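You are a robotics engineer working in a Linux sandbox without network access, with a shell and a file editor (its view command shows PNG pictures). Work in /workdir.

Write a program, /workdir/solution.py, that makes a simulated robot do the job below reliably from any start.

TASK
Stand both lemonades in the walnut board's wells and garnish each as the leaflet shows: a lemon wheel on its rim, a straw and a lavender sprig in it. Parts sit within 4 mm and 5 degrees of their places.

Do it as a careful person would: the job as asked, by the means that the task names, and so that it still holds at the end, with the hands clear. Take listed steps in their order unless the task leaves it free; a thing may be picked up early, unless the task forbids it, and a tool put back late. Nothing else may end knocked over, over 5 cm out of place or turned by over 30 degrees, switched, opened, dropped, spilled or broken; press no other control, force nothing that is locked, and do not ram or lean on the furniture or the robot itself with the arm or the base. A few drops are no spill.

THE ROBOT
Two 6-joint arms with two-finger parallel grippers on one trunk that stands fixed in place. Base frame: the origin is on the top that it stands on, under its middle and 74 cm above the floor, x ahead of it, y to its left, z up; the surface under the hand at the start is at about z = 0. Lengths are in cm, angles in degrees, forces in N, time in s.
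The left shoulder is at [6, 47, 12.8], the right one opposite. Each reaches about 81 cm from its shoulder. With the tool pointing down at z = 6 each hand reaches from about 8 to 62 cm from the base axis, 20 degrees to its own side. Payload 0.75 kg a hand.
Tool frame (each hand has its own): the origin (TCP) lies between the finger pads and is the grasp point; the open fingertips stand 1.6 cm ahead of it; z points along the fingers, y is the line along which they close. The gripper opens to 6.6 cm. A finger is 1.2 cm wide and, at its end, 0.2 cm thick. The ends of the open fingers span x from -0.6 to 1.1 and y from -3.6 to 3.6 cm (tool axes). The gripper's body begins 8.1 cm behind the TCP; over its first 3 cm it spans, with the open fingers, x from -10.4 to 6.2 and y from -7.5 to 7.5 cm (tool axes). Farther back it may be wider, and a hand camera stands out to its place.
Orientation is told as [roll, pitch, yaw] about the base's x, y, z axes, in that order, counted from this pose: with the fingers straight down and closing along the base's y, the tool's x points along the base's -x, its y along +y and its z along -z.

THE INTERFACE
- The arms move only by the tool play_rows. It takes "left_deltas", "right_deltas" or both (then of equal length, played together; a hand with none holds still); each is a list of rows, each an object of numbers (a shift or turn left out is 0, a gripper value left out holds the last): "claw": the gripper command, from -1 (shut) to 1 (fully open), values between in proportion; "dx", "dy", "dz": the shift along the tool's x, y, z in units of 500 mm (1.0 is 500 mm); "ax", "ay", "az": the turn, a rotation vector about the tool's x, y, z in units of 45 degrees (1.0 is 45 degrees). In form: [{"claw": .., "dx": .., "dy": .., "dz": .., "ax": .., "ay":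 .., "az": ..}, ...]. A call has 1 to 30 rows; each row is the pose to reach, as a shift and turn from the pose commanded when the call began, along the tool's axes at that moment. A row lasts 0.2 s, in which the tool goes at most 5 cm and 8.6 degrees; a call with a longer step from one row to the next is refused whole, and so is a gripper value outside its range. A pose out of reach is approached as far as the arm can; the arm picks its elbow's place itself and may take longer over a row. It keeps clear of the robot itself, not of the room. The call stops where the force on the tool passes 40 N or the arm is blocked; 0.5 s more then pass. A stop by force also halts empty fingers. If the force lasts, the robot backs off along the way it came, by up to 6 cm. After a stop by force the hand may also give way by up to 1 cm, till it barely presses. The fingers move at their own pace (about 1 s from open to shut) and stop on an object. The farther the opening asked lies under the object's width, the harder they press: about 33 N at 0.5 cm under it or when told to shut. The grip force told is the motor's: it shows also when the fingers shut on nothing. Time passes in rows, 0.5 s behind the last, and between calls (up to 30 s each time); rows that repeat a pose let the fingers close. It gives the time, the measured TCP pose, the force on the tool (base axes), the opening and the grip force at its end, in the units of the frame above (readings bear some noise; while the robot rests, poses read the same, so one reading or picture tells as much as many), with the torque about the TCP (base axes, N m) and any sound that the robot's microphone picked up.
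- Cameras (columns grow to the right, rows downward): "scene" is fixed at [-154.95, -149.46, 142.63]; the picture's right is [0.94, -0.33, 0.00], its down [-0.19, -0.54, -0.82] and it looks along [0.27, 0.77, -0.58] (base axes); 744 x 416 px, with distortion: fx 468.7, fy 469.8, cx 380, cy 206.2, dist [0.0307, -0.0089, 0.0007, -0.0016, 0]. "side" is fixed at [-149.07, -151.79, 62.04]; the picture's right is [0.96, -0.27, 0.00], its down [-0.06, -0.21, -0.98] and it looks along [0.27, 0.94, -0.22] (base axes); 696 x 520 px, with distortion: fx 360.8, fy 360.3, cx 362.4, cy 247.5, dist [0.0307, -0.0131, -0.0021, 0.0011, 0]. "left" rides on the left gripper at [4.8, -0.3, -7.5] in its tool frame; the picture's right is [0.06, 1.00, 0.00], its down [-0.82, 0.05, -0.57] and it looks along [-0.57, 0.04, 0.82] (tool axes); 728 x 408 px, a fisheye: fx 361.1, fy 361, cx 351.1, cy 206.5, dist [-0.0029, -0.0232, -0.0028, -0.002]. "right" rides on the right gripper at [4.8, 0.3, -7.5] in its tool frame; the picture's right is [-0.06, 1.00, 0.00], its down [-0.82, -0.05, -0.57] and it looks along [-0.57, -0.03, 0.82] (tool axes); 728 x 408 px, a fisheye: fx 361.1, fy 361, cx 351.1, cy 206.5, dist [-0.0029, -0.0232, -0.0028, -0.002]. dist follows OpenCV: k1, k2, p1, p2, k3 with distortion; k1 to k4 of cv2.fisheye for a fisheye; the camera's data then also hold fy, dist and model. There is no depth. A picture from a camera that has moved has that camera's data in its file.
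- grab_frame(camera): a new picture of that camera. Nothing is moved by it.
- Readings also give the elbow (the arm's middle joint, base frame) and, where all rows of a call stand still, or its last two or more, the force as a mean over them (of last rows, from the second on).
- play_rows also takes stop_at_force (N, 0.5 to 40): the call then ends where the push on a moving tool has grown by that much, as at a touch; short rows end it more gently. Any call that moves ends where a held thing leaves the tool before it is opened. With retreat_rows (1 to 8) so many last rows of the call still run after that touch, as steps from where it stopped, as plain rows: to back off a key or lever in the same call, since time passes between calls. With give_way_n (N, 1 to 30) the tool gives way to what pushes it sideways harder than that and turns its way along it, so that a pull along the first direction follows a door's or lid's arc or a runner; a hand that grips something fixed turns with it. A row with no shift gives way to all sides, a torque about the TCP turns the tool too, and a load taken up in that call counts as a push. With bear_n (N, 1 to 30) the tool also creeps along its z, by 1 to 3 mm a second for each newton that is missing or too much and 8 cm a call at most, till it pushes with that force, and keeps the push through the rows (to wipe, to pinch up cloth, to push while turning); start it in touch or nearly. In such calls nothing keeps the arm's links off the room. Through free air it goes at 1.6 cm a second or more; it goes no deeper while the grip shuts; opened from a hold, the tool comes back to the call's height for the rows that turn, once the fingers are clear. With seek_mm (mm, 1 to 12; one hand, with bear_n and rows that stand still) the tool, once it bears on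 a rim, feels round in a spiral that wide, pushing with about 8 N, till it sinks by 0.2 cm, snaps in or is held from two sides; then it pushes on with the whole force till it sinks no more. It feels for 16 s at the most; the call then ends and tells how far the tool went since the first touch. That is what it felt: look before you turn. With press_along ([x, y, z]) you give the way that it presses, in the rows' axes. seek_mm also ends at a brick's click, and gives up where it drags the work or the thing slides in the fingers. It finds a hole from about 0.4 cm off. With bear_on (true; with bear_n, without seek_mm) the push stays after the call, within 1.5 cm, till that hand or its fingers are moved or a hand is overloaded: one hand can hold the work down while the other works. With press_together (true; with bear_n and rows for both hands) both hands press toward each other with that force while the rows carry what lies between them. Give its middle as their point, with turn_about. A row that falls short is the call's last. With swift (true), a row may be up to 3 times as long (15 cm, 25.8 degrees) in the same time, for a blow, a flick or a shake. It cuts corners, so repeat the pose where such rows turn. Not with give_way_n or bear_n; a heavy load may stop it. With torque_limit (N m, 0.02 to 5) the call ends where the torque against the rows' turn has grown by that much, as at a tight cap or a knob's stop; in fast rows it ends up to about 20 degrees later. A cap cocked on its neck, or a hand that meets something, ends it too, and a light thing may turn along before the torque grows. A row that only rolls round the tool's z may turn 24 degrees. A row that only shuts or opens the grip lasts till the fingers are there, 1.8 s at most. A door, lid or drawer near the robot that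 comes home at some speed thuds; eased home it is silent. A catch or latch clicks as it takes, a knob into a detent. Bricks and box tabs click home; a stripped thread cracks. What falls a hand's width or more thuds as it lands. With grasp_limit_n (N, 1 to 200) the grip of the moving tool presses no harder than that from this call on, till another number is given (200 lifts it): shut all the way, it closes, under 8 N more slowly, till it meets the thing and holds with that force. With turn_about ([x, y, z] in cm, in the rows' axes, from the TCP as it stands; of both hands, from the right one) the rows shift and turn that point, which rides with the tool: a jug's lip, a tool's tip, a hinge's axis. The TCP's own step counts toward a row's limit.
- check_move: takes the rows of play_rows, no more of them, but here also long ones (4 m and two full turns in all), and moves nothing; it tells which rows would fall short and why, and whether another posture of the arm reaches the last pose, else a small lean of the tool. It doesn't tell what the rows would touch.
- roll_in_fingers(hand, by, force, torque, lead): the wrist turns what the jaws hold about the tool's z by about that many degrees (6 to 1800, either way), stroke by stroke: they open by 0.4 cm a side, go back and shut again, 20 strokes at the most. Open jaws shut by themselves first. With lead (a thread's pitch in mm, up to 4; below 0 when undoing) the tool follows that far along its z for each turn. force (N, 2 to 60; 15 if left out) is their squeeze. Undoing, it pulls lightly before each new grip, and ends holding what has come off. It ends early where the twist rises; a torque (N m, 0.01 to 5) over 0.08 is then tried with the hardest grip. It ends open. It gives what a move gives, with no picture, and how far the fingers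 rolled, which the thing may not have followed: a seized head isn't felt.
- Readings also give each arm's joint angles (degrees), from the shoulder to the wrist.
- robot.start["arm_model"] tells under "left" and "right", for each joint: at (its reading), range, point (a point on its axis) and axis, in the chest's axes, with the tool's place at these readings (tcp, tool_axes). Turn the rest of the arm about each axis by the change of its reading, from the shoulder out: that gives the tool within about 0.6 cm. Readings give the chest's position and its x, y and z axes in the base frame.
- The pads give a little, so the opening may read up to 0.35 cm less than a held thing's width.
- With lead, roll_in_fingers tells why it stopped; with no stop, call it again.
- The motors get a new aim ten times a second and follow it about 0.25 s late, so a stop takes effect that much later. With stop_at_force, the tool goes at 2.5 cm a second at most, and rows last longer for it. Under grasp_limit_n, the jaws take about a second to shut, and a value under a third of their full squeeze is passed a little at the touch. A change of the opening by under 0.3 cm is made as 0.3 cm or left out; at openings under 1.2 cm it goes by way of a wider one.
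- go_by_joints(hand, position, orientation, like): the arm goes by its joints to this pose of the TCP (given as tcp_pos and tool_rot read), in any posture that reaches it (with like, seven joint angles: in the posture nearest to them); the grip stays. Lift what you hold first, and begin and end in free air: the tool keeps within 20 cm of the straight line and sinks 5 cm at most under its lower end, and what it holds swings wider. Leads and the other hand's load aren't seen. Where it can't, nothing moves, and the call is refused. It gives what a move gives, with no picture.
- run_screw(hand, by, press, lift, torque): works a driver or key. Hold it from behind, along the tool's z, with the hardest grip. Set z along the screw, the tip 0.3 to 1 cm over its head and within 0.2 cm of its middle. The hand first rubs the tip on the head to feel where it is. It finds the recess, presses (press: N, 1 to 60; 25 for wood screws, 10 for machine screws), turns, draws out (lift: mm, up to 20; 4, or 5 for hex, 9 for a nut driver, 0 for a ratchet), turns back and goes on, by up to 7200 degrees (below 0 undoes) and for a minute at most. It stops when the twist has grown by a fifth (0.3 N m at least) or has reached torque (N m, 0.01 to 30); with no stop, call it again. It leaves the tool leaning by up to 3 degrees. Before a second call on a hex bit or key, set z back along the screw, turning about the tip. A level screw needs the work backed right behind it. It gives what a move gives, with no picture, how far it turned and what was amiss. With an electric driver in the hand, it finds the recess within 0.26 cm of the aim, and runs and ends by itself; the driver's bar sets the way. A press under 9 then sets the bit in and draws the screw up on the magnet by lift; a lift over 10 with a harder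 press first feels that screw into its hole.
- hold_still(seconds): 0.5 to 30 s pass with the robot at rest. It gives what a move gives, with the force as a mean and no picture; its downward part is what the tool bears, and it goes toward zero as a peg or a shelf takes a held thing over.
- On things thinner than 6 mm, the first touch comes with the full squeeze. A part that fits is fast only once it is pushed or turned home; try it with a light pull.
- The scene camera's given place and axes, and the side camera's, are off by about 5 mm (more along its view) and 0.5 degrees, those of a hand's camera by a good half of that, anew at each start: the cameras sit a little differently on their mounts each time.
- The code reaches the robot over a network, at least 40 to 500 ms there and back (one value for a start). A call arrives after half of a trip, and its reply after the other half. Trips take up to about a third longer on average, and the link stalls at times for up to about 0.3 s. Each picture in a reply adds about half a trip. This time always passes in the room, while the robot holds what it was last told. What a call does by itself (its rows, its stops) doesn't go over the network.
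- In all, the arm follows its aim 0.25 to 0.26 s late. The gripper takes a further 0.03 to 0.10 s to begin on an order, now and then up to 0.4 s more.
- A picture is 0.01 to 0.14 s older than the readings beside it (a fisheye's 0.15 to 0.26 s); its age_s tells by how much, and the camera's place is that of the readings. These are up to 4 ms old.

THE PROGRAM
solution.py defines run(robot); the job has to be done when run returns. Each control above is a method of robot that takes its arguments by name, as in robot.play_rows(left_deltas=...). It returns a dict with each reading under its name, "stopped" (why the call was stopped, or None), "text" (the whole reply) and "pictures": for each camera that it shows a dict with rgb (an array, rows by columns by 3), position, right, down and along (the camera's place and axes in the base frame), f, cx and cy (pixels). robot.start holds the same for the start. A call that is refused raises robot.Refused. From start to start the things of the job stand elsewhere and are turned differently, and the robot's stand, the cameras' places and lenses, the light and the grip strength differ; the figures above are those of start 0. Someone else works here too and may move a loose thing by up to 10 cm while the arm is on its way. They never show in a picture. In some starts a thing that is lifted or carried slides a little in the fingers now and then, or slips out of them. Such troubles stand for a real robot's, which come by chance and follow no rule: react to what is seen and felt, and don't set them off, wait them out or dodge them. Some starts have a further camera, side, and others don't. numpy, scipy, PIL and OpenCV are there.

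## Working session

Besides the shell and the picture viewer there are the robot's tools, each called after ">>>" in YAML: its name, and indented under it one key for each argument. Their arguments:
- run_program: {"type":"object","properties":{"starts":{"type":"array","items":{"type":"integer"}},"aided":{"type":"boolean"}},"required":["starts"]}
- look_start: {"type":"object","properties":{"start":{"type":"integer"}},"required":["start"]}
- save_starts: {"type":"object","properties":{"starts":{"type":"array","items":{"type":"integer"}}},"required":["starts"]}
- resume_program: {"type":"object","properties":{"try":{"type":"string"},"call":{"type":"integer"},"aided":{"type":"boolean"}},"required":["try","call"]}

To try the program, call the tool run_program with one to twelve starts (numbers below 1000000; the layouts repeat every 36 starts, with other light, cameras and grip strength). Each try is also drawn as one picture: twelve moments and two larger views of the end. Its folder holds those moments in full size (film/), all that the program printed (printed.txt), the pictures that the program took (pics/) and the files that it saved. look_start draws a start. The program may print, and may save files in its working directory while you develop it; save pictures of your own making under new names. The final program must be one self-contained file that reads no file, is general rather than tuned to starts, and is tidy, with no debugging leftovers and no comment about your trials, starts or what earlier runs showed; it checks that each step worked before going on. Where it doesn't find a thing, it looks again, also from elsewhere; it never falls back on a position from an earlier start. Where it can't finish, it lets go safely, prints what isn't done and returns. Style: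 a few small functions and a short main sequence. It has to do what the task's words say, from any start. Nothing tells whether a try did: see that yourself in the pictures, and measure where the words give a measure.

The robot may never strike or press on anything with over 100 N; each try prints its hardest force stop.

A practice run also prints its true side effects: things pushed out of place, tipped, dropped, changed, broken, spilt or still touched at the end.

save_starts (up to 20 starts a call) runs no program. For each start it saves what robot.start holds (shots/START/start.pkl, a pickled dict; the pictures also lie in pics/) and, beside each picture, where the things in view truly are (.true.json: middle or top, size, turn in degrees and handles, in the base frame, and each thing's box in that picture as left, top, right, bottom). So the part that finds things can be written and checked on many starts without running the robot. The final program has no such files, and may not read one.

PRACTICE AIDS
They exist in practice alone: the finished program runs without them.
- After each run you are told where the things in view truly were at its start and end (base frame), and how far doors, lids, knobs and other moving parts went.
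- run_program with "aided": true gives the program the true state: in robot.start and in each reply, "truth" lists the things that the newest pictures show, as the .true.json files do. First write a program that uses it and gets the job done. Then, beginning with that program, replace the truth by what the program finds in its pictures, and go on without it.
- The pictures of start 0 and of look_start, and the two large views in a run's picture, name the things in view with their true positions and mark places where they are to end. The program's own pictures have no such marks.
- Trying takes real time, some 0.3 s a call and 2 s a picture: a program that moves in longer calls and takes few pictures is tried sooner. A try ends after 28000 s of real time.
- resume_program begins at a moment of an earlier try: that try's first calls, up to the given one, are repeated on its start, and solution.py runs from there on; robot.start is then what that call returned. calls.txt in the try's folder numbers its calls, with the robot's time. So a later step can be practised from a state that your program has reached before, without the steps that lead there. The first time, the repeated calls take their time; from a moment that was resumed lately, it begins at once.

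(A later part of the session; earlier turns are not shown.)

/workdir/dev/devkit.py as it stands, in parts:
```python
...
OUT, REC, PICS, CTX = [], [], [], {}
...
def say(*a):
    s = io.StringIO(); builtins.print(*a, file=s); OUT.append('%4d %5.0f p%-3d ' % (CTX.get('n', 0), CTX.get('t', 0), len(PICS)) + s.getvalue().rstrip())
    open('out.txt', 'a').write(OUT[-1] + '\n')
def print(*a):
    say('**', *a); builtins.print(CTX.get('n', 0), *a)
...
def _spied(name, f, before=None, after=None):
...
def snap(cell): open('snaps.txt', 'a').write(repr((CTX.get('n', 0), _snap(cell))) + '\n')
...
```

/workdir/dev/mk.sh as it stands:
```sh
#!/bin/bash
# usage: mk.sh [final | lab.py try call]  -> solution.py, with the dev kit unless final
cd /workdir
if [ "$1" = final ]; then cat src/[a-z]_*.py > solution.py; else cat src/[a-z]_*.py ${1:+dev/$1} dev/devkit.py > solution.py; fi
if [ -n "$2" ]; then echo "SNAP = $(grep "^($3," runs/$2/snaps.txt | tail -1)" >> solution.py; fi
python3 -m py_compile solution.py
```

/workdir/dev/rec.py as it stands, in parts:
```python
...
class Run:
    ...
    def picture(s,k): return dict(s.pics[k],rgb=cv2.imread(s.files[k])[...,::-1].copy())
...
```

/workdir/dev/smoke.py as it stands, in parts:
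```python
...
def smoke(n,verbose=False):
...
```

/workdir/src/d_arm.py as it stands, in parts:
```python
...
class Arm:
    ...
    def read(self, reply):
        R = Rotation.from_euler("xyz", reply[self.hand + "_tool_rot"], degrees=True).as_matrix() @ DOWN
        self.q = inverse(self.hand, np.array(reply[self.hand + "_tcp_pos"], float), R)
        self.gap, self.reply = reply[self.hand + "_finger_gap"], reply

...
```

```bash
cd /workdir; cat src/e_plan.py src/f_cell.py
```

```text
# ---------------------------------------------------------------- planning
# An obstacle is a set of upright cylinders, one a row: [x, y, radius, bottom, top].

TABLE = np.array([[0, 0, 300, -50, 0.0]])
MAST = np.array([[0, 0, 5.2, 0, 11], [0, 0, 2.6, 0, 90]])
ARM_BASES = np.array([[6, 47, 6, 0, 16.0], [6, -47, 6, 0, 16.0]])
LEAFLET_ZONE = np.array([[131 + 0.7 * z, 0, 100, 0, z + 3] for z in range(0, 25, 4)])
UNSURVEYED = np.array([[0, 0, 300, 0, 23.0]])
EFFORT = np.array([1, 1, 1, 0.15, 0.15, 0.15])  # weights of a pose's parts in the length of a way
RANDOM = np.random.default_rng(1)


def as_obstacle(centres, radii):
    centres, radii = centres.reshape(-1, 3), np.broadcast_to(radii, centres.shape[:-1]).ravel()
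    return np.c_[centres[:, :2], radii, centres[:, 2] - radii, centres[:, 2] + radii]


def distance_to(obstacle, points, far=8.0):
    """How far each point is from an obstacle, up to far; below 0 inside it."""
    flat, (ox, oy, radius, bottom, top) = points.reshape(-1, 3), obstacle.T
    low, high = np.min([ox - radius, oy - radius, bottom], 1) - far, np.max([ox + radius, oy + radius, top], 1) + far
    near = np.flatnonzero(np.all([(flat[:, i] > low[i]) & (flat[:, i] < high[i]) for i in range(3)], 0))
    x, y, z = flat[near].T.astype(np.float32, order="C")
    least, distances = np.full(len(near), far, np.float32), np.full(len(flat), far, np.float32)
    for ox, oy, radius, bottom, top in obstacle.tolist():
        side, over = np.sqrt((x - ox) ** 2 + (y - oy) ** 2) - radius, np.maximum(bottom - z, z - top)
        corner = np.sqrt(np.maximum(side, 0) ** 2 + np.maximum(over, 0) ** 2)
        least = np.minimum(least, corner + np.minimum(np.maximum(side, over), 0))
    distances[near] = least
    return distances.reshape(points.shape[:-1])


def clearance(arm, poses, obstacles, empty=False):
    """How far the arm stays from each obstacle (last axis) at some poses."""
    centres, radii = arm.balls(poses, empty)
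    return np.stack([np.min(distance_to(obstacle, centres) - radii, -1) for obstacle in obstacles], -1)


def joint_room(arm, poses):
    """Degrees to the nearest joint limit."""
    q = arm.joints(poses)
    return np.minimum(q - JOINT_LOW, JOINT_HIGH - q).min(-1)


def effort(a, b):
    return np.linalg.norm((a - b) * EFFORT, axis=-1)


def route(arm, goal, obstacles, wish=3.0):
    """Corners of a clear way to the goal, or None. A load leans no more on the way than at its ends."""
    start = arm.pose
    ends = clearance(arm, np.array([start, goal]), obstacles)
    room = min(0, *joint_room(arm, np.array([start, goal]))) - 1.5

    def cost(paths):
        run = np.pad(np.cumsum(effort(paths[:, 1:], paths[:, :-1]), 1), ((0, 0), (1, 0)))[..., None]
        allowed = np.minimum(wish, np.minimum(ends[0] + 0.15 * run, ends[1] + 0.15 * (run[:, -1:] - run)))
        clear = clearance(arm, paths, obstacles)
        strain = np.maximum(room - joint_room(arm, paths), 0).max(1)
        strain += np.abs(np.diff(arm.joints(paths), axis=1)).max((1, 2)) > 90
        tight = np.maximum(allowed - clear, 0).max(2)
        safe = (strain == 0) & np.all(clear > np.minimum(allowed - 0.25, 1.2), (1, 2))
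        return run[:, -1, 0] + 30 * tight.max(1) ** 2 + 60 * np.mean(tight, 1) + 20 * strain + 100 * ~safe, safe

    price, safe = cost(polyline([start, goal], 1, 3)[None])
    if safe[0] and price[0] < effort(start, goal) + 3:
        return [goal]
    stray = np.array([6, 6, 5, 25, 10, 8]) * ([1, 1, 1, 1, 0, 0] if arm.held else 1)
    for attempt in range(3):
        lifted = np.linspace(start, goal, 3) + np.multiply.outer([0, 4, 8, 13, 18], [0, 0, 1, 0, 0, 0])[:, None]
        elite = np.vstack([lifted, np.linspace(start, goal, 5)[None, 1:4]])
        for scale in np.geomspace(1 + attempt / 2, 0.12, 9):
            noise = RANDOM.normal(size=(100, 3, 6)) * (RANDOM.random((100, 3, 1)) < 0.6)
            vias = np.vstack([elite, elite[RANDOM.integers(len(elite), size=100)] + noise * stray * scale])
            corners = np.concatenate([np.tile(start, (len(vias), 1, 1)), vias, np.tile(goal, (len(vias), 1, 1))], 1)
            paths = np.linspace(corners[:, :-1], corners[:, 1:], 8, endpoint=False, axis=2).reshape(len(vias), -1, 6)
            elite = vias[np.argsort(cost(np.concatenate([paths, corners[:, -1:]], 1))[0])[:10]]
        for vias in elite:
            if cost(polyline([start, *vias, goal], 0.8, 3)[None])[1][0]:
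                return [*vias, goal]
    return None


def travel(arm, goals, obstacles):
    """Go to the first of some poses to which there is a clear way, and tell which it was."""
    for i, goal in enumerate(goals):
        corners = route(arm, goal, obstacles)
        if corners:
            arm.move(*corners, step=2.0 if arm.held else 3.0)
            return i
    raise Trouble(f"the {arm.hand} arm has no clear way to where it is needed")


def travel_to_best(arm, poses, scores, obstacles):
    best = np.argsort(-scores)[[rank for rank in (0, 1, 2, 4, 8, 16, 32, 64, 128) if rank < len(scores)]]
    return best[travel(arm, poses[best], obstacles)]


def run_up(arm, goal, obstacles):
    """A clear pose a little above the goal, from which all joints have to slide, so that none sticks short."""
    poses = goal + np.array([[0, 0, up, yaw, 0, 0] for up in (1.5, 2.5) for yaw in (-6, -3, 0, 3, 6)])
    sliding = np.min(np.abs(arm.joints(poses) - arm.joints(goal)) / FRICTION, 1)
    tight = np.maximum(1.5 - clearance(arm, poses, obstacles), 0).sum(1) + (joint_room(arm, poses) < 0)
    return poses[[np.argmax(sliding - 10 * tight)]]


def vantages(arm, points, distance, obstacles, screens, count=20000):
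    """The present pose and random ones, if clear, from which the hand's camera looks toward some points.

    Gives the poses, the camera's places, and which of the points each one shows.
    """
    eye = View(arm.picture, (np.zeros(3), np.eye(3)), arm.true_mount(), arm.gap)
    angles = RANDOM.uniform([-175, -35, -60], [175, 65, 60], (count, 3)) + [-65 * SIDE[arm.hand], 0, 0]
    rays = eye.rays(RANDOM.uniform([0.25, 0.1], [0.75, 0.8], (count, 2)) * eye.size)
    target = eye.p + rays * RANDOM.uniform(*distance, (count, 1))
    offsets = np.einsum("nij,nj->ni", axes_of(np.pad(angles, ((0, 0), (3, 0)))), target)
    poses = np.vstack([arm.pose, np.c_[points.mean(0) - offsets, angles]])
    poses = poses[joint_room(arm, poses) > 2]
    poses = poses[clearance(arm, poses, obstacles).min(-1) > 2.5]
    pixels = eye.pixels((points - poses[:, None, :3]) @ axes_of(poses))
    seen = eye.holds(pixels, 14) & eye.shows(pixels)
    keep = np.argsort(-seen.sum(1), kind="stable")[:900]
    poses, seen = poses[keep], seen[keep]
    eyes = poses[:, :3] + axes_of(poses) @ eye.p
    sights = np.linspace(eyes[:, None], points + 4 * unit(eyes[:, None] - points), 16)
    for screen in screens:
        seen &= distance_to(screen, sights, 0.1).min(0) > 0
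    if not seen.any():
        raise Trouble(f"the {arm.hand} hand has nowhere to look from")
    return poses, eyes, seen


# ---------------------------------------------------------------- the work place

LEFT_WELL, RIGHT_WELL = 0, 1
REGIONS = {"left": ((-14, -12), (46, 48)), "right": ((-14, -48), (48, 12))}  # where each hand's things may stand


class Cell:
    """Both arms and all that is known about the things on the table."""

    def __init__(self, robot):
        self.arms = {hand: Arm(robot, hand) for hand in SIDE}
        self.board, self.stock, self.stands = None, [], []
        self.placed, self.verdicts, self.setbacks = {}, {}, Counter()  # by kind and well

    def other(self, arm):
        return next(other for other in self.arms.values() if other is not arm)

    def screens(self, arm, *ignored):
        """What may stand in the line of sight of an arm's camera."""
        other, things = self.other(arm), [self.board, *self.stock, *self.placed.values()]
        balls = [other.balls(other.pose)] + [thing.balls() for thing in things if thing and thing not in ignored]
        return [MAST, *self.stands, *(as_obstacle(*each) for each in balls)]

    def obstacles(self, arm, *ignored):
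        return [TABLE, ARM_BASES, LEAFLET_ZONE, *self.screens(arm, *ignored)]

    def park(self, arm):
        """Take a hand up and to its own side."""
        side = SIDE[arm.hand]
        travel(arm, [np.array([19, 38 * side, z, -50 * side, 10, 0.0]) for z in (33, 38)], self.obstacles(arm))

    def rise(self, arm):
        """Take a hand straight up over all things, as far as that goes."""
        pose, inward = arm.pose, unit((shoulder(arm.hand) - arm.pose[:3]) * [1, 1, 0])
        goals = [shifted(pose, max(33 - pose[2], 0) * (Z + share * inward)) for share in (0, 0.3, 0.6)]
        try:
            travel(arm, [goal for goal in goals if joint_room(arm, goal) > 0], self.obstacles(arm))
        except Trouble:
            self.park(arm)

    def disturb(self, well):
        """Work at a glass may have toppled what stands in it."""
        for kind in (Straw, Sprig):
            self.verdicts.pop((kind, well), None)

    def offset(self, well, parts):
        """A shift given as (outward, back, up) at a well."""
        return self.board.R @ (np.array(parts) * [np.sign(Board.WELLS[well, 0]), -1, 1])

    def seat(self, kind, well):
        """A thing of a kind in its place."""
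        foot = self.board.place(Board.WELLS[well]) if kind is Glass else self.placed[Glass, well].place(0 * Z)
        return kind(np.r_[foot[:2], Board.FLOOR + kind.GRIP] + self.offset(well, kind.SEAT), self.board.R)


def first_sighting(cell, arm):
    """Look for the board from one high place after another."""
    side = SIDE[arm.hand]
    for pose in ([19, 26, 31, -88, -5, 0], [24, 22, 30, -80, -8, 0], [15, 24, 31, -95, -5, 0], [16, 34, 34, -85, 0, 0]):
        travel(arm, [np.array(pose, float) * [1, side, 1, side, 1, 1]], cell.obstacles(arm) + [UNSURVEYED])
        view = arm.look()
        sighting = sight_board(view, spot_board(view))
        if sighting:
            return view, sighting
    raise Trouble("the board is not to be seen")


def calibrate_arm(cell, arm, sightings, count=9):
    """Photograph the board from postures that differ as much as can be, and fit the arm's errors to that."""
    view, sighting = first_sighting(cell, arm)
    views = []
    for _ in range(2 * count):
        views.append(view)
        if sighting:
            sightings.append((arm, view.q, sighting[1]))
            fit_mount(arm, views)
            cell.board = calibrate(list(cell.arms.values()), sightings, cell.board or sighting[0])
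        if sum(owner is arm for owner, _, _ in sightings) >= count:
            return views
        obstacles = cell.obstacles(arm) + [UNSURVEYED]
        poses, _, seen = vantages(arm, cell.board.place(Board.MARKS), (36, 52), obstacles, cell.screens(arm))
        novelty = np.linalg.norm((arm.joints(poses)[:, None] - [v.q for v in views]) * [2, 1.5, 1, 1, 1, 0.4], axis=-1)
        travel_to_best(arm, poses, novelty.min(1) - 0.3 * effort(arm.pose, poses) + 100 * seen.sum(1), obstacles)
        view = arm.look()
        sighting = sight_board(view, [cell.board] + spot_board(view, 1))
    raise Trouble("the board was seen too seldom to calibrate the arm")


def get_ready(cell):
    """Raise both hands, calibrate both arms and find the things."""
    for arm in cell.arms.values():
        back = 6 * unit((shoulder(arm.hand) - arm.pose[:3])[:2])
        arm.move(np.r_[arm.pose[:2] + back, 30.5, arm.pose[3:]])
        cell.park(arm)
    sightings, taken = [], []
    for arm in cell.arms.values():
        taken += [(arm, view.picture, view.gap) for view in calibrate_arm(cell, arm, sightings)]
        cell.park(arm)
    views = [arm.view_of(picture, gap) for arm, picture, gap in taken]
    for arm in cell.arms.values():
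        survey(cell, arm, views)
        cell.park(arm)


def look_round(cell, arm, views):
    """Take a picture, from above all things, of that part of the arm's side which the views show least."""
    cells = grid(*REGIONS[arm.hand], 5)[1:-1, 1:-1].reshape(-1, 2)
    points = np.c_[cells, RANDOM.uniform(5, 20, len(cells))]
    count = sum(view.shows(view.pixels(points)) * (np.linalg.norm(points - view.p, axis=1) < 50) for view in views)
    obstacles = cell.obstacles(arm) + [UNSURVEYED]
    poses, eyes, seen = vantages(arm, points, (25, 45), obstacles, [], 8000)
    fresh = np.min([np.linalg.norm(eyes - view.p, axis=1) for view in views] + [np.full(len(eyes), 15)], 0)
    travel_to_best(arm, poses, (seen / (1 + count) ** 2).sum(1) * fresh / (60 + effort(arm.pose, poses)), obstacles)
    return arm.look()


def find_stock(cell, kind, views):
    """The things of a kind that wait to be placed, as far as the views show them; and whether these are all."""
    known = [thing for thing in cell.placed.values() if type(thing) is kind]
    found = []
    for fit in spot(kind, views, *REGIONS[kind.HAND]):
        thing = fit.things[0]
        if quality(fit) > 0.3 and all(np.linalg.norm((thing.p - other.p)[:2]) > 3 for other in known + found):
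            found.append(thing)
    return found[:2 - len(known)], len(known + found) >= 2


def survey(cell, arm, views=()):
    """Find the things on an arm's side, with as many new pictures as it takes."""
    views, kinds = list(views), [kind for kind in KINDS if kind.HAND == arm.hand]
    for count in range(1, 11):
        views.append(look_round(cell, arm, views))
        if count >= 3:
            found, complete = zip(*(find_stock(cell, kind, views) for kind in kinds))
            if all(complete):
                break
    cell.stock = [thing for thing in cell.stock if thing.HAND != arm.hand] + sum(found, [])
    cell.stands += [thing.stand()[None] for thing in sum(found, [])]


def find_board(cell, arm):
    """Seek the board anew; what is in place on it goes along with it."""
    obstacles, old = cell.obstacles(arm) + [UNSURVEYED], cell.board
    poses, eyes, seen = vantages(arm, old.place(1.5 * Board.MARKS), (36, 52), obstacles, cell.screens(arm))
    travel_to_best(arm, poses, 30 * seen.sum(1) - angle_between(eyes - old.p, Z), obstacles)
    view = arm.look()
    fits = [measure([view], [guess], [STRAY, spread((2, 2, 0), (0, 0, 5))], (2, 1.2, 0.6, 0.3, 0.2))
            for guess in [old] + spot_board(view)]
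    fit = max(fits, key=quality)
    if quality(fit) > 0.35 and np.abs(np.sort(fit.things[0].place(Board.WELLS) - old.place(Board.WELLS))).max() > 0.5:
        yaw = wrap(bearing(fit.things[0].R[:, 0]), bearing(old.R[:, 0]), 180)
        cell.board = new = Board(fit.things[0].p, about(Z, yaw))
        cell.placed = {key: thing.seen_from(old.p, old.R).carried(new.p, new.R) for key, thing in cell.placed.items()}


def search(cell, arm):
    """Look again for the board, and for an arm's things if it holds none."""
    seeker = cell.other(arm) if arm.held else arm
    cell.rise(seeker)
    find_board(cell, seeker)
    if not arm.held:
        survey(cell, arm)
```

```bash
cd /workdir; cat src/g_steps.py src/z_main.py; cat dev/devkit.py dev/smoke.py
```

```text
# ---------------------------------------------------------------- measuring from near by

WATCHING = spread(0.35, 0.6)  # a view that the things in it correct


def look_at(cell, arm, things, count=2, keep_off=()):
    """Pictures of some things, from near by and from directions that differ; the newest first."""
    marks = [thing.place(thing.marks()) for thing in things]
    obstacles, other = cell.obstacles(arm) + list(keep_off), cell.other(arm)
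    poses, eyes, seen = vantages(arm, np.vstack(marks), (16, 36), obstacles, cell.screens(arm))
    shares = [part.mean(1) for part in np.split(seen, np.cumsum([len(points) for points in marks])[:-1], 1)]
    sights = eyes - np.vstack(marks).mean(0)
    worth = np.prod(shares, 0) / np.linalg.norm(sights, axis=1) / (1 + ((angle_between(sights, Z) - 62) / 30) ** 2)
    level = unit(sights * [1, 1, 0])
    apart = np.abs(np.cross(level[:, None], level)[..., 2])
    gain, chosen, views = np.max(worth * apart / (150 + effort(poses[:, None], poses)), 1), [], []
    for _ in range(count):
        chosen.append(travel_to_best(arm, poses, worth * gain / (150 + effort(arm.pose, poses)), obstacles))
        gain = apart[chosen].min(0)
        views.insert(0, arm.look())
        other.read(arm.reply)
        views[0].other_axes = other.tool[1]
    return views


def sight(views, thing, prior):
    """Measure a thing as the newest view has it, which comes first."""
    fit = measure(views, [thing], [FIXED] + [STRAY] * (len(views) - 1) + [prior], (1.5, 0.8, 0.4, 0.15, 0.08))
    if quality(fit) < 0.2 or quality(fit, views=0) < 0.12:
        raise Missing(f"the {thing.NAME} is not where it was")
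    return fit.things[0]


def compare(cell, well, views, guesses, prior):
    """Measure a thing, from the best of some guesses, together with the board and what else is in place at a well."""
    keys = [(kind, well) for kind in KINDS if (kind, well) in cell.placed and kind is not type(guesses[0])]
    others, watching = [cell.board] + [cell.placed[key] for key in keys], [WATCHING] * len(views)
    spreads = [FIXED] + [spread((0.2, 0.2, 0.05), 1.0 * (kind is Wheel)) for kind, _ in keys]
    if len(guesses) > 1:
        near = measure(views, others, watching + spreads).views
        fits = [measure(near, [guess], [FIXED] * len(views) + [prior], (1.2, 0.6, 0.3, 0.15)) for guess in guesses]
        guesses = max(fits, key=quality).things
    fit = measure(views, guesses + others, watching + [prior] + spreads, (1.5, 0.8, 0.4, 0.15, 0.08))
    if quality(fit, 1) < 0.1 and quality(fit, min(len(others), 2)) < 0.15:
        raise Missing("the board is not where it was")
    if quality(fit) < 0.2:
        raise Trouble(f"the {guesses[0].NAME} is not clearly seen at its place")
    cell.placed.update(zip(keys, fit.things[2:]))
    return fit.things[0]


def plumb(arm, views, stick):
    """Measure a held stick's direction finely. For that, the views' own angles are better than any thing's edges."""
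    views = [view.moved(np.r_[0, 0, 0, turned_by(arm.tool[1] @ view.other_axes.T)]) for view in views]
    spreads = [spread(0.3, 0.15)] * len(views) + [spread(0.2, 1)]
    fit = measure(views, [stick], spreads, (1, 0.5, 0.25))
    fit = measure(fit.views, [fit.things[0].shaft()], spreads, (0.25, 0.12, 0.07, 0.05))
    if np.sqrt(np.diag(fit.covariance)[-3:-1]).max() > 0.3:
        raise Trouble(f"the {stick.NAME} is not clearly seen over its glass")
    D, middle = swing(stick.R[:, 2], fit.things[0].R[:, 2]), stick.place(stick.LENGTH / 2 * Z)
    return type(stick)(middle + D @ (stick.p - middle), D @ stick.R)


def sliding(held, before, after):
    """How far a stick has moved in the fingers between two pictures of that hand: across and along, at two heights."""
    slides = []
    for height in (held.LENGTH - 1, held.GRIP - 3.5):
        cells, patches = grid((-1.5, -1.8), (1.5, 1.8), 0.01), []
        points = held.place(height * Z) + cells[..., :1] * Y + cells[..., 1:] * held.R[:, 2]
        for view in (before, after):
            pixels = view.pixels(view.tool[0] + points @ view.tool[1].T)
            patches.append(view.at(held.HUE, pixels).astype(np.float32))
        match = cv2.matchTemplate(patches[1], patches[0][60:-60, 60:-60], cv2.TM_CCOEFF_NORMED)
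        slides.append((np.array(np.unravel_index(np.argmax(match), match.shape)) - 60) / 100)
    return np.array(slides)


def misfit(cell, thing, well):
    """How far a thing is off its place, in cm and in degrees."""
    seat = cell.seat(type(thing), well)
    angle = angle_between(thing.R[:, 2], Z)
    if isinstance(thing, Wheel):
        angle = np.hypot(angle, wrap(bearing(thing.R[:, 0]) - bearing(seat.R[:, 0]), 0, 180))
    middle = thing.BALLS[:, :3].mean(0)
    return np.linalg.norm(thing.place(middle) - seat.place(middle)), angle


def inspect(cell, arm, well):
    """Measure the parts at a well that have no verdict, with the pictures of one arm chiefly, and give them one."""
    kinds = [kind for kind in KINDS if (kind, well) in cell.placed and (kind, well) not in cell.verdicts]
    glass = cell.placed[Glass, well]
    things = [cell.board if Glass in kinds else glass] + [cell.placed[kind, well] for kind in kinds]
    views = look_at(cell, arm, things) + [cell.other(arm).look()]
    for kind in kinds:
        thing = cell.placed[kind, well]
        thing = cell.placed[kind, well] = compare(cell, well, views, [thing] + thing.slumped(glass), kind.LOOSE)
        distance, angle = misfit(cell, thing, well)
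        cell.verdicts[kind, well] = distance < 0.4 and angle < 4.5
        if cell.verdicts[kind, well] and kind is not Wheel:
            middle = thing.place(thing.marks().mean(0))
            cell.placed[kind, well] = kind(np.r_[middle[:2], cell.seat(kind, well).p[2]], np.eye(3))


# ---------------------------------------------------------------- taking and setting things

PINCH = np.array([0.35, 0, 1.05])  # where the fingers hold a thing, in tool axes


def hand_pose(arm, held, p, R):
    """The tool's pose at which a held thing has its grip point at p and the axes R."""
    axes = R @ held.R.T
    return pose_of(arm.hand, p - axes @ held.p, axes)


def stance(arm, held, thing, lift, obstacles):
    """From which side the open hand best has hold of a thing: how badly that goes, and the thing turned to suit."""
    R = thing.R @ about(Z, thing.SPINS)
    poses = hand_pose(arm, held, thing.p, R)
    sweep = np.array([backed(poses, back) for back in (0, 2, 5, 9)] +
                     [shifted(poses, share * lift * thing.R[:, 2]) for share in (0.3, 0.6, 1)])
    clear, room = clearance(arm, sweep, obstacles, empty=True).min(0), joint_room(arm, sweep).min(0)
    cost = np.sum(np.maximum(3 - clear, 0) ** 2, -1) + 0.02 * np.maximum(15 - room, 0) ** 2
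    cost += 1e-4 * np.sum(arm.joints(poses)[:, 3::2] ** 2, -1) + 100 * (clear.min(-1) < 0) + 100 * (room < 1)
    return cost.min(), type(thing)(thing.p, R[np.argmin(cost)])


def best_grasp(arm, thing, seat, lift, obstacles):
    """The grasp that suits both taking a thing and setting it: its cost, the thing in tool axes, the thing turned."""
    grasps = []
    for pitch in thing.PITCHES:
        held = type(thing)(PINCH, axes_of(np.array([0, 0, 0, 0, pitch, 0.0])).T)
        cost, turned = stance(arm, held, thing, lift, obstacles)
        cost += stance(arm, held, seat, seat.STAGES[0][2], obstacles)[0] + 0.05 * abs(pitch - thing.PITCHES[0])
        grasps.append((cost, held, turned))
    return min(grasps, key=lambda grasp: grasp[0])


def close_in(arm, held, thing, views, prior):
    """Bring the open fingers round a thing, measuring it anew on the way, and grip it."""
    for back in (4.5, 2, 0):
        views = [arm.look()] + views
        thing = sight(views, thing, prior)
        arm.settle(backed(hand_pose(arm, held, thing.p, thing.R), back), 0.25 if back else 0.1)
    arm.grip(0, thing.FORCE)
    if not thing.GAPS[0] < arm.gap < thing.GAPS[1]:
        raise Missing(f"the fingers have missed the {thing.NAME}")
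    return thing


def pick(cell, kind, well):
    """Take a thing for a well: the one that is there already, else the handiest one in stock."""
    arm, seat, again = cell.arms[kind.HAND], cell.seat(kind, well), cell.placed.get((kind, well))
    lift, prior = (kind.STAGES[0][2], kind.LOOSE) if again else (kind.LIFT, kind.SPREAD)
    choice = [again] if again else [thing for thing in cell.stock if type(thing) is kind]
    if not choice:
        raise Missing(f"no {kind.NAME} is to be seen")
    cell.park(cell.other(arm))
    chosen = min(choice, key=lambda thing: best_grasp(arm, thing, seat, lift, cell.obstacles(arm, thing))[0])
    if again:
        cell.disturb(well)
        cell.verdicts.pop((kind, well), None)
        cell.setbacks[kind, well] += 1
    views = look_at(cell, arm, [chosen])
    cost, held, thing = best_grasp(arm, sight(views, chosen, prior), seat, lift, cell.obstacles(arm, chosen))
    if cost > 100:
        raise Trouble(f"there is no room to take the {kind.NAME}")
    start = backed(hand_pose(arm, held, thing.p, thing.R), 9)
    travel(arm, [start], cell.obstacles(arm))
    try:
        thing = close_in(arm, held, thing, views, prior)
    except Trouble:
        arm.grip(OPEN)
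        arm.move(start, step=1)
        raise
    cell.placed.pop((kind, well), None)
    cell.stock = [other for other in cell.stock if other is not chosen]
    arm.held, arm.origin = held, (shifted(arm.pose, lift * thing.R[:, 2]), arm.pose)
    arm.move(arm.origin[0], step=0.6)


def let_go(arm):
    arm.held = None
    arm.grip(OPEN)
    arm.move(backed(arm.pose, 8), step=0.8)


def put_back(cell, arm):
    """Return a held thing to where it was taken from."""
    travel(arm, arm.origin[:1], cell.obstacles(arm))
    arm.settle(arm.origin[0])
    arm.move(arm.origin[1], step=0.4)
    let_go(arm)


def watch(cell, arm, well, goal, count=2):
    """Measure how a thing sits in the fingers, against its place, with pictures by the other hand and by its own."""
    thing = arm.held.carried(*arm.tool)
    way = np.vstack([np.linspace(arm.pose, goal, 4), [backed(goal, 8)]])
    base = cell.board if isinstance(thing, Glass) else cell.placed[Glass, well]
    views = look_at(cell, cell.other(arm), [thing, base], count, [as_obstacle(*arm.balls(way, empty=True))])
    thing = compare(cell, well, views + [arm.look()], [arm.held.carried(*arm.tool)], thing.LOOSE)
    if count > 2:
        thing = plumb(arm, views, thing)
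    arm.held = thing.seen_from(*arm.tool)
    return thing


def fit_in(cell, arm, well, pose_at):
    """Lower a glass into its well, or a wheel onto its rim, stage by stage."""
    kind = type(arm.held)
    for stage in kind.STAGES[:-1]:
        arm.settle(pose_at(stage))
        watch(cell, arm, well, pose_at(0 * Z))
        arm.settle(pose_at(stage), 0.07)
    arm.settle(pose_at(kind.STAGES[-1]), 0.1, tries=3, step=0.5)
    arm.move(pose_at(kind.DROP * Z), step=0.15)
    if misfit(cell, watch(cell, arm, well, pose_at(0 * Z)), well)[0] > 0.4:
        raise Trouble(f"the {kind.NAME} did not go into its place")


def stand_in(cell, arm, well, pose_at):
    """Hold a stick plumb over its glass, and lower it till its foot is just above the bottom."""
    kind, (high, low) = type(arm.held), arm.held.STAGES
    arm.settle(pose_at(high), 0.2)
    before = arm.look()
    watch(cell, arm, well, pose_at(0 * Z), 5)
    arm.settle(pose_at(high[2] * Z), 0.15)
    cell.disturb(well)
    arm.settle(pose_at(low), 0.15, step=0.6)
    goal = pose_at(kind.DROP * Z)
    approach = run_up(arm, goal, cell.obstacles(arm))
    if not arm.settle(goal, np.array([0.15, 0.15, 0.1]), kind.LEAN, 25, 0.7, approach):
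        raise Trouble(f"the arm does not come to rest with the {kind.NAME} plumb")
    top, below = sliding(arm.held, before, arm.look())
    if np.abs([*top, below[0]]).max() > 0.1:
        raise Trouble(f"the {kind.NAME} has slid in the fingers")


def place(cell, arm, well):
    """Bring the held thing to its place and let go of it there; if that goes amiss, lift it clear again."""
    def pose_at(stage):
        return hand_pose(arm, arm.held, cell.seat(kind, well).p + cell.offset(well, stage), axes)

    kind = type(arm.held)
    axes = stance(arm, arm.held, cell.seat(kind, well), kind.STAGES[0][2], cell.obstacles(arm))[1].R
    above = pose_at(kind.STAGES[0])
    travel(arm, [above], cell.obstacles(arm))
    try:
        (stand_in if issubclass(kind, Stick) else fit_in)(cell, arm, well, pose_at)
    except Trouble:
        arm.move(shifted(arm.pose, (above - arm.pose)[2] * Z) if arm.held else backed(arm.pose, 8), step=0.6)
        raise
    cell.placed[kind, well] = arm.held.carried(*arm.tool)
    let_go(arm)


# ---------------------------------------------------------------- the job

# In the leaflet's order; each arm serves the well that is farther from it first.
PARTS = [(Glass, RIGHT_WELL), (Glass, LEFT_WELL), (Wheel, LEFT_WELL), (Wheel, RIGHT_WELL),
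         (Straw, LEFT_WELL), (Straw, RIGHT_WELL), (Sprig, RIGHT_WELL), (Sprig, LEFT_WELL)]
PATIENCE = 6  # setbacks after which a part is left as it is


def advance(cell, kind, well):
    """Take the next step toward having one part in its place."""
    arm = cell.arms[kind.HAND]
    if (kind, well) in cell.placed and (kind, well) not in cell.verdicts:
        inspect(cell, arm if cell.other(arm).held else cell.other(arm), well)
    elif kind is Straw and (Sprig, well) in cell.placed and not cell.other(arm).held:
        pick(cell, Sprig, well)
    elif not arm.held:
        pick(cell, kind, well)
    elif type(arm.held) is kind and (kind, well) not in cell.placed:
        place(cell, arm, well)
    elif type(arm.held) is kind and (kind, 1 - well) not in cell.placed and (Glass, 1 - well) in cell.placed:
        place(cell, arm, 1 - well)
    else:
        put_back(cell, arm)


def open_parts(cell):
    """The parts that are not known to be in place and can still be worked on."""
    return [(kind, well) for kind, well in PARTS if not cell.verdicts.get((kind, well))
            and cell.setbacks[kind, well] < PATIENCE and (kind is Glass or cell.verdicts.get((Glass, well)))]


def assemble(cell):
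    while open_parts(cell):
        kind, well = open_parts(cell)[0]
        try:
            try:
                advance(cell, kind, well)
            except Missing as trouble:
                print(trouble)
                cell.setbacks[kind, well] += 1
                search(cell, cell.arms[kind.HAND])
        except Trouble as trouble:
            print(trouble)
            cell.setbacks[kind, well] += 1


def work(cell):
    get_ready(cell)
    assemble(cell)
    cell.disturb(RIGHT_WELL)
    assemble(cell)


def run(robot):
    cell = Cell(robot)
    try:
        work(cell)
    except (Trouble, robot.Refused) as trouble:
        print(trouble)
    for arm in cell.arms.values():
        try:
            if arm.held:
                put_back(cell, arm)
            cell.park(arm)
        except (Trouble, robot.Refused) as trouble:
            print(trouble)
    for kind, well in PARTS:
        if not cell.verdicts.get((kind, well)):
            print(f"Not done: the {('left', 'right')[well]} {kind.NAME} is not seen in its place.")


# ======== development only
import pickle, time, traceback, io, builtins
np.set_printoptions(precision=2, suppress=True, linewidth=200)
OUT, REC, PICS, CTX = [], [], [], {}
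KEY = {'walnut': 'Board', 'slim': 'Glass', 'slit': 'Wheel', 'copper': 'Straw', 'cut': 'Sprig', 'white': 'vase', 'bamboo': 'holder', 'steel': 'dish'}
MID = dict(Board=.85, Glass=7.5, Wheel=0, Straw=10, Sprig=11.5)
def say(*a):
    s = io.StringIO(); builtins.print(*a, file=s); OUT.append('%4d %5.0f p%-3d ' % (CTX.get('n', 0), CTX.get('t', 0), len(PICS)) + s.getvalue().rstrip())
    open('out.txt', 'a').write(OUT[-1] + '\n')
def print(*a):
    say('**', *a); builtins.print(CTX.get('n', 0), *a)
class Spy:
    def __init__(s, robot): s.robot, s.start, s.Refused = robot, robot.start, robot.Refused
    def __getattr__(s, name):
        def call(**kw):
            r = getattr(s.robot, name)(**kw); CTX['n'] = CTX.get('n', 0) + 1
            if 'time_s' in r: CTX['t'] = r['time_s']
            if name == 'grab_frame':
                pic = r['pictures'][kw['camera']]; pic['k'], pic['hand'] = len(PICS), kw['camera']
                PICS.append(dict({k: v for k, v in pic.items() if k != 'rgb'}, truth=r.get('truth'), call=CTX['n']))
                for t in r.get('truth') or []:
                    if 'board' in t['name']: CTX['board'] = t
            odd = {k: v for k, v in r.items() if v and ('reach' in k or 'sound' in k or 'short' in k or k == 'stopped' or 'heard' in k or 'micro' in k)}
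            if odd: say('!!', name, odd)
            return r
        return call
def gauge():
    b, t = CTX['cell'].board, CTX.get('board')
    if b is None or t is None: return None
    a = wrap(bearing(b.R[:, 0]) - t['yaw'], 0, 180); R = about(Z, a)
    return a, R, np.r_[b.p[:2], 0] - R @ np.r_[t['centre'][:2], 0]
def vs_truth(thing, views, g=None):
    name = type(thing).__name__; m = thing.place(MID[name] * Z); g = g or gauge()
    tilt = angle_between(thing.R[:, 2], Z)
    T = [t for v in sorted(views, key=lambda v: -v.picture.get('k', -1))[:3] for t in (PICS[v.picture['k']]['truth'] or []) if KEY.get(t['name'].split()[0]) == name]
    s = f'{name} at {m} tilt {tilt:.2f}' + (' yaw %.1f' % wrap(bearing(thing.R[:, 0]), 90, 180) if name == 'Wheel' else '')
    if not T or not g: return s
    t = min(T, key=lambda t: np.linalg.norm(g[1] @ t['centre'] + g[2] - m).round(0))
    return s + f" | err {m - g[1] @ t['centre'] - g[2]} true tilt {t['tilt']}" + (' yawerr %.1f' % wrap(bearing(thing.R[:, 0]) - t['yaw'] - g[0], 0, 180) if name == 'Wheel' else '')
def _vd(v): return dict(k=v.picture.get('k'), tool=v.tool, p=v.p, R=v.R, gap=v.gap)
def _td(t): return type(t).__name__, t.p, t.R
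_measure = measure
def measure(views, things, spreads, *a):
    fit = _measure(views, things, spreads, *a); CTX['fit'] = fit
    if CTX.get('tag'):
        CTX['last'] = dict(tag=CTX['tag'], call=CTX.get('n'), views=[_vd(v) for v in views], things=[_td(t) for t in things], spreads=spreads, reaches=a, gauge=gauge(), out=[_td(t) for t in fit.things])
    return fit
def _spied(name, f, before=None, after=None):
    def g(*a, **k):
        old = CTX.get('tag'); CTX['tag'] = name
        if before: before(*a, **k)
        r = None
        try:
            r = f(*a, **k); return r
        finally:
            if after: after(r, *a, **k)
            CTX['tag'] = old
    return g
def _report(name):
    def after(r, *a, **k):
        fit = CTX['fit']; REC.append(CTX['last']); n = len(fit.views)
        sd = np.sqrt(np.diag(fit.covariance))[6 * n:6 * n + 6]
        say(f'  {name} #{len(REC) - 1}', vs_truth(fit.things[0], fit.views), '| q', ' '.join('/'.join('%d:%d' % x for x in zip(h, s)) for h, s in zip(fit.hits.T, fit.shown.T)), 'sd %.2f %.2f' % (sd[:3].max(), sd[3:5].max()))
    return after
def _state(a): return f"{a.hand} {a.pose} F {a.reply[a.hand + '_ft_force']} gap {a.gap}"
def _stock(r, cell, *a, **k):
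    for t in cell.stock:
        say('  stock', vs_truth(t, [SimpleNamespace(picture=p) for p in PICS if any(KEY.get(x['name'].split()[0]) == type(t).__name__ for x in p['truth'] or [])][-3:]))
    CTX['ready'] = dict(call=CTX.get('n'), board=_td(cell.board), stock=[_td(t) for t in cell.stock], cal={h: (a.calibration, a.mount, a.given_mount) for h, a in cell.arms.items()})
sight = _spied('sight', sight, after=_report('sight'))
compare = _spied('compare', compare, after=_report('compare'))
get_ready = _spied('ready', get_ready, after=_stock)
add = _spied("add", add, before=lambda cell, kind, well, *a, **k: (snap(cell), say("ADD", kind.__name__, well)), after=lambda r, *a, **k: say("ADDED", r))
_grip = Arm.grip
def _spy_grip(s, gap, *a, **k):
    _grip(s, gap, *a, **k); say('  grip', gap, _state(s))
Arm.grip = _spy_grip
_settle = Arm.settle
def _spy_settle(s, goal, *a, **k):
    n = CTX['n']; r = _settle(s, goal, *a, **k); p, R = s.tool
    say('   settle', CTX['n'] - n, p - goal[:3], turned_by(R @ axes_of(goal).T), 'F', s.reply[s.hand + '_ft_force']); return r
Arm.settle = _spy_settle
_Cell_init = Cell.__init__
def _spy_init(s, robot): _Cell_init(s, robot); CTX['cell'] = s
Cell.__init__ = _spy_init
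_run = run
if "lab" in globals(): _run = lambda robot: lab(restore(robot))
def run(robot):
    t0 = time.time(); c0 = time.process_time()
    try: _run(Spy(robot))
    except Exception: say(traceback.format_exc()); builtins.print('CRASH', OUT[-1][-400:])
    say('real %.0f s cpu %.0f' % (time.time() - t0, time.process_time() - c0))
    pickle.dump(dict(rec=REC, pics=PICS, ready=CTX.get('ready')), open('rec.pkl', 'wb'))
def _snap(cell):
    L = lambda t: (type(t).__name__, t.p.tolist(), t.R.tolist())
    return dict(board=L(cell.board), stock=[L(t) for t in cell.stock], stands=[s.tolist() for s in cell.stands], placed={(k.__name__, w): L(t) for (k, w), t in cell.placed.items()},
                arms={h: (a.calibration.tolist(), [m.tolist() for m in a.mount], [m.tolist() for m in a.given_mount], a.slack.tolist(), a.held and L(a.held)) for h, a in cell.arms.items()}, tboard=CTX.get('board'))
def snap(cell): open('snaps.txt', 'a').write(repr((CTX.get('n', 0), _snap(cell))) + '\n')
def restore(robot):
    T = lambda d: globals()[d[0]](np.array(d[1]), np.array(d[2]))
    CTX['n'], s = SNAP
    robot.start = dict(robot.start, pictures={h: robot.grab_frame(camera=h)['pictures'][h] for h in SIDE})
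    cell = Cell(robot); cell.board = T(s['board']); cell.stock = [T(t) for t in s['stock']]; cell.stands = [np.array(x) for x in s['stands']]
    cell.placed = {(globals()[k], w): T(t) for (k, w), t in s['placed'].items()}; CTX['board'] = s['tboard']
    for h, a in cell.arms.items():
        c, m, g, sl, held = s['arms'][h]; a.calibration, a.mount, a.given_mount, a.slack, a.held = np.array(c), tuple(map(np.array, m)), tuple(map(np.array, g)), np.array(sl), held and T(held)
    CTX['ready'] = dict(call=CTX['n'], board=_td(cell.board), stock=[], cal={h: (a.calibration, a.mount, a.given_mount) for h, a in cell.arms.items()})
    return cell
def true_one(name, near):
    g = gauge(); T = [t for t in PICS[-1]['truth'] if KEY.get(t['name'].split()[0]) == name]
    t = min(T, key=lambda t: np.linalg.norm(g[1] @ t['centre'] + g[2] - near)); return dict(t, at=g[1] @ t['centre'] + g[2])
def scan(arm, pivot, probes=13):
    """The held stick's true direction in tool axes, from where the true tilt's rounding flips."""
    thing = arm.held.carried(*arm.tool); name = type(thing).__name__; foot = thing.place(pivot * Z); R0 = swing(thing.R[:, 2], Z) @ thing.R
    G = grid((-1.5, -1.5), (1.5, 1.5), .02).reshape(-1, 2); post = np.exp(-dot(G, G) / 2); D = turn(np.c_[-G[:, 1], G[:, 0], 0 * G[:, 0]]) @ Z
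    Rt = R0 @ arm.held.R.T; D = D @ Rt
    for _ in range(probes):
        mean = post @ G / post.sum(); C = (G - mean).T * post @ (G - mean) / post.sum(); u = np.linalg.eigh(C)[1][:, 1] * RANDOM.choice([-1, 1])
        lean = -mean + .5 * u; R = turn(np.r_[-lean[1], lean[0], 0]) @ R0
        arm.settle(hand_pose(arm, arm.held, foot + (thing.GRIP - pivot) * R[:, 2], R), .2, .12, 3, .3); arm.look()
        t = true_one(name, thing.place(11 * Z))['tilt']; tilt = angle_between(D @ arm.tool[1].T, Z)
        post = post * (.002 + 1 / (1 + np.exp(np.clip((np.abs(tilt - t) - .5) / .015, -50, 50))))
    mean = post @ G / post.sum(); say('SCAN: true lean when taken for upright', mean, 'sd', np.sqrt(post @ (G - mean) ** 2 / post.sum()))
    d = unit(post @ D); REC.append(dict(tag='scan', d=d, k=len(PICS), views=[])); return d
"""Kinematic dry run with perfect sight: tests the planning on the saved layouts."""
exec(open('/workdir/dev/lib.py').read())
import traceback
class Kin:
    class Refused(Exception): pass
    def __init__(s,start):
        s.start=start;s.r={k:v for k,v in start.items()};s.t=0;s.calls=0;s.pics=0
    def tool(s,h): return np.array(s.r[h+'_tcp_pos'],float),Rotation.from_euler('xyz',s.r[h+'_tool_rot'],degrees=True).as_matrix()@DOWN
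    def hold_still(s,seconds): s.t+=seconds;s.calls+=1;return dict(s.r)
    def grab_frame(s,camera):
        s.pics+=1;s.calls+=1;a=s.cell.arms[camera];p,R=s.tool(camera);A=R@a.given_mount[1]
        return dict(s.r,pictures={camera:dict(s.start['pictures'][camera],position=p+R@a.given_mount[0],right=A[:,0],down=A[:,1],along=A[:,2])})
    def play_rows(s,left_deltas=None,right_deltas=None,grasp_limit_n=None,**kw):
        h='left' if left_deltas else 'right';rows=left_deltas or right_deltas;p,R=s.tool(h);s.calls+=1;s.t+=.2*len(rows)+.5
        assert 1<=len(rows)<=30,len(rows)
        D=np.array([[r.get(k,0) for k in('dx','dy','dz','ax','ay','az')] for r in [{}]+rows]);Rs=turn(45*D[:,3:])
        st=np.linalg.norm(np.diff(50*D[:,:3],axis=0),axis=1).max();tu=np.linalg.norm(turned_by(np.swapaxes(Rs[:-1],1,2)@Rs[1:]),axis=1).max()
        assert st<=5 and tu<=8.6,(st,tu)
        if 'claw' in rows[-1]:
            g=(rows[-1]['claw']+1)*3.3;s.r[h+'_finger_gap']=g if g>.1 else {30:5.5,5:.6,12:.68,3:1.}.get(grasp_limit_n,.6)
            return dict(s.r)
        p,R=p+R@D[-1,:3]*50,R@Rs[-1]
        q=inverse(h,p,R);e,w=forward(h,q)[2:]
        q[1]+=.02*np.linalg.norm((w-shoulder(h))[:2])*0;q0=s.cell.arms[h].q
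        def droop(q):
            e,w=forward(h,q)[2:];return np.array([0,.02*np.linalg.norm((w-shoulder(h))[:2]),.017*np.linalg.norm((w-e)[:2]),0,0,0])
        # rows count from the last command
        a=s.cell.arms[h];c=a.q+FRICTION*a.slack-droop(a.q);p,R=forward(h,c)[:2]
        q=inverse(h,p+R@D[-1,:3]*50,R@Rs[-1]);q=q+droop(q+droop(q));p,R=forward(h,q)[:2]
        s.r[h+'_tcp_pos']=p;s.r[h+'_tool_rot']=Rotation.from_matrix(R@DOWN).as_euler('xyz',degrees=True)
        return dict(s.r)
def true_things(n):
    T={}
    for c in('scene','side','left','right'):
        f=f'/workdir/shots/{n}/pics/000_{c}.true.json'
        if os.path.exists(f):
            for t in json.load(open(f))['things']: T[t['name'],tuple(t['centre'])]=t
    out=[];board=None
    for t in T.values():
        k=KEY.get(t['name'].split()[0]);c=np.array(t['centre']);R=about(Z,t['yaw'])@about(Y,t['tilt'])
        if k=='board': board=Board(c*[1,1,0],about(Z,wrap(t['yaw'],90,180)))
        for kind,name,m in((Glass,'glass',7.5),(Wheel,'wheel',0),(Straw,'straw',10),(Sprig,'sprig',11.5)):
            if k==name: out.append(kind(c+(kind.GRIP-m)*R[:,2],R))
    return board,out
def smoke(n,verbose=False):
    G=globals();rob=Kin(pickle.load(open(f'/workdir/shots/{n}/start.pkl','rb')));cell=rob.cell=Cell(rob);board,things=true_things(n);notes=[]
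    def ready(cell):
        cell.board=board;cell.stock=list(things);cell.stands=[t.stand()[None] for t in things]
        for arm in cell.arms.values():
            back = 6 * unit((shoulder(arm.hand) - arm.pose[:3])[:2]);arm.move(np.r_[arm.pose[:2] + back, 30.5, arm.pose[3:]]);cell.park(arm)
    def share(views,t): return [round(float(v.shows(v.pixels(t.place(t.MARKS))).mean()),1) for v in views]
    def sight(views,thing,prior): return thing
    def compare(cell,well,views,guesses,prior):
        t=guesses[0];d=[unit((v.p-t.p)*[1,1,0]) for v in views[:2]];a=angle_between(*d)
        s=f'{t.NAME[:6]} w{well} z{t.p[2]:.1f} apart {a:.0f} dist {[int(np.linalg.norm(v.p-t.p)) for v in views[:2]]} elev {[int(90-angle_between(v.p-t.p,Z)) for v in views[:2]]} {share(views[:2],t)}'
        if verbose: print('   ',s)
        elif a<35 or a>150: notes.append(s)
        return t
    G.update(get_ready=ready,sight=sight,compare=compare,survey=lambda *a:None)
    t0=time.process_time()
    try: work(cell)
    except Exception: notes.append(traceback.format_exc()[-500:])
    print(n,f'placed {len(cell.placed)} t {rob.t:.0f} calls {rob.calls} pics {rob.pics} cpu {time.process_time()-t0:.0f}',*notes,sep=' | ',flush=True)
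if __name__=='__main__':
    for n in sys.argv[1:]: smoke(int(n),len(sys.argv)==2)
```

```bash
cd /workdir; cat dev/lib.py; python3 - <<'E'
import re
s=open('dev/devkit.py').read()
old=[l for l in s.split('\n') if l.startswith('add = _spied')][0]
new='''advance = _spied("advance", advance, before=lambda cell, kind, well: (snap(cell), say("ADVANCE", kind.__name__, well, {k.__name__[:3] + str(w): int(v) for (k, w), v in cell.verdicts.items() if not v})))
for _n in ('pick', 'place', 'put_back', 'inspect', 'search', 'find_board', 'survey'):
    globals()[_n] = _spied(_n, globals()[_n], before=lambda *a, _n=_n, **k: say(' ' + _n.upper()))
def _plumb(r, arm, views, stick):
    fit = CTX['fit']; REC.append(CTX['last']); sd = np.sqrt(np.diag(fit.covariance))[-3:-1]
    say(f'  plumb #{len(REC) - 1} coarse', np.degrees(stick.R[:2, 2]), 'fine', np.degrees(fit.things[0].R[:2, 2]), 'sd', sd, 'q', '/'.join('%d:%d' % x for x in zip(fit.hits[:, 0], fit.shown[:, 0])))
plumb = _spied('plumb', plumb, after=_plumb)
sliding = _spied('sliding', sliding, after=lambda r, held, a, b: say('  sliding', r.ravel(), 'pics', a.picture['k'], b.picture['k']))
misfit = _spied('misfit', misfit, after=lambda r, cell, t, w: say('  misfit', type(t).__name__, np.array(r)))'''
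s=s.replace(old,new)
s=s.replace("a.held and L(a.held)) for h, a in cell.arms.items()}, tboard","a.held and L(a.held), a.origin and [o.tolist() for o in a.origin]) for h, a in cell.arms.items()},\n                verdicts={(k.__name__, w): bool(v) for (k, w), v in cell.verdicts.items()}, setbacks={(k.__name__, w): v for (k, w), v in cell.setbacks.items()}, tboard")
s=s.replace("c, m, g, sl, held = s['arms'][h];","c, m, g, sl, held, o = s['arms'][h]; a.origin = o and tuple(map(np.array, o));")
s=s.replace("; CTX['board'] = s['tboard']","; CTX['board'] = s['tboard']\n    cell.verdicts = {(globals()[k], w): v for (k, w), v in s['verdicts'].items()}; cell.setbacks.update({(globals()[k], w): v for (k, w), v in s['setbacks'].items()})")
s=s.replace("say('   settle', CTX['n'] - n,","say('   settle', CTX['n'] - n, 'ok' if r else 'NO',")
open('dev/devkit.py','w').write(s)
s=open('dev/smoke.py').read()
s=s.replace("survey=lambda *a:None)","survey=lambda *a:None,plumb=lambda arm,views,stick:stick,sliding=lambda *a:np.zeros((2,2)),search=lambda *a:notes.append('SEARCH'),print=lambda *a,**k:__builtins__.print(*a,**k))")
s=s.replace("f'placed {len(cell.placed)} ","f'placed {len(cell.placed)} ok {sum(cell.verdicts.values())} setbacks {sum(cell.setbacks.values())} ")
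open('dev/smoke.py','w').write(s)
E
dev/mk.sh && (python3 dev/smoke.py 0 & python3 dev/smoke.py 3 6 ; wait)
```

```text
import glob,pickle,sys,time,os,json
for f in sorted(glob.glob('/workdir/src/[a-z]_*.py')): exec(compile(open(f).read(),f,'exec'))
np.set_printoptions(precision=2,suppress=True,linewidth=200)
class Fake:
    def __init__(s,start): s.start=start
KEY={'walnut': 'board', 'slim': 'glass', 'slit': 'wheel', 'copper': 'straw', 'cut': 'sprig', 'white': 'vase', 'bamboo': 'holder', 'steel': 'dish'}
    glass w1 z15.5 apart 125 dist [21, 19] elev [21, 12] [1.0, 1.0]
    glass w1 z13.5 apart 112 dist [18, 21] elev [15, 19] [1.0, 1.0]
    glass w1 z12.2 apart 87 dist [18, 19] elev [16, 12] [1.0, 1.0]
    glass w1 z12.2 apart 103 dist [17, 18] elev [16, 16] [1.0, 1.0]
    glass w0 z15.5 apart 61 dist [21, 33] elev [13, 20] [1.0, 1.0]
    glass w0 z13.5 apart 83 dist [26, 22] elev [21, 18] [1.0, 1.0]
    glass w0 z12.2 apart 73 dist [22, 27] elev [18, 24] [1.0, 1.0]
    glass w0 z12.2 apart 68 dist [29, 22] elev [20, 18] [1.0, 1.0]
    lemon  w0 z22.1 apart 79 dist [22, 15] elev [0, 5] [1.0, 1.0]
    lemon  w0 z20.4 apart 72 dist [18, 22] elev [-1, 5] [1.0, 1.0]
    lemon  w0 z17.1 apart 64 dist [19, 18] elev [3, 9] [1.0, 1.0]
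    lemon  w0 z17.1 apart 80 dist [15, 18] elev [11, 16] [1.0, 1.0]
    lemon  w1 z22.1 apart 75 dist [17, 19] elev [2, -5] [1.0, 1.0]
    lemon  w1 z20.4 apart 74 dist [18, 18] elev [4, 7] [1.0, 1.0]
    lemon  w1 z17.1 apart 75 dist [19, 19] elev [1, 14] [1.0, 1.0]
    lemon  w1 z17.1 apart 51 dist [17, 16] elev [13, 14] [1.0, 1.0]
    straw w0 z36.8 apart 60 dist [26, 29] elev [-20, -17] [1.0, 1.0]
    straw w0 z20.6 apart 78 dist [17, 21] elev [5, -5] [1.0, 1.0]
    straw w1 z36.8 apart 56 dist [21, 19] elev [-33, -35] [1.0, 1.0]
    straw w1 z20.6 apart 102 dist [13, 20] elev [1, 13] [1.0, 1.0]
    lavend w1 z40.2 apart 59 dist [21, 19] elev [-17, -29] [1.0, 1.0]
    straw w1 z20.3 apart 110 dist [14, 22] elev [-4, 2] [1.0, 1.0]
    lavend w1 z23.9 apart 110 dist [16, 21] elev [-16, -6] [1.0, 1.0]
    lavend w0 z40.2 apart 121 dist [25, 35] elev [-22, -21] [1.0, 1.0]
    straw w0 z20.3 apart 78 dist [17, 13] elev [-4, 25] [1.0, 1.0]
    lavend w0 z23.9 apart 84 dist [18, 10] elev [-16, 12] [1.0, 1.0]
    straw w1 z20.3 apart 86 dist [18, 24] elev [11, 4] [1.0, 1.0]
    lavend w1 z23.7 apart 86 dist [19, 22] elev [1, -4] [1.0, 1.0]
0 | placed 8 ok 8 setbacks 0 t 726 calls 487 pics 135 cpu 50
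3 | placed 8 ok 8 setbacks 0 t 724 calls 487 pics 135 cpu 56
6 | placed 8 ok 8 setbacks 0 t 733 calls 485 pics 135 cpu 54 | lavend w1 z40.2 apart 33 dist [29, 24] elev [-14, -17] [1.0, 0.9] | lavend w0 z40.2 apart 33 dist [31, 22] elev [-12, -18] [1.0, 1.0]
```

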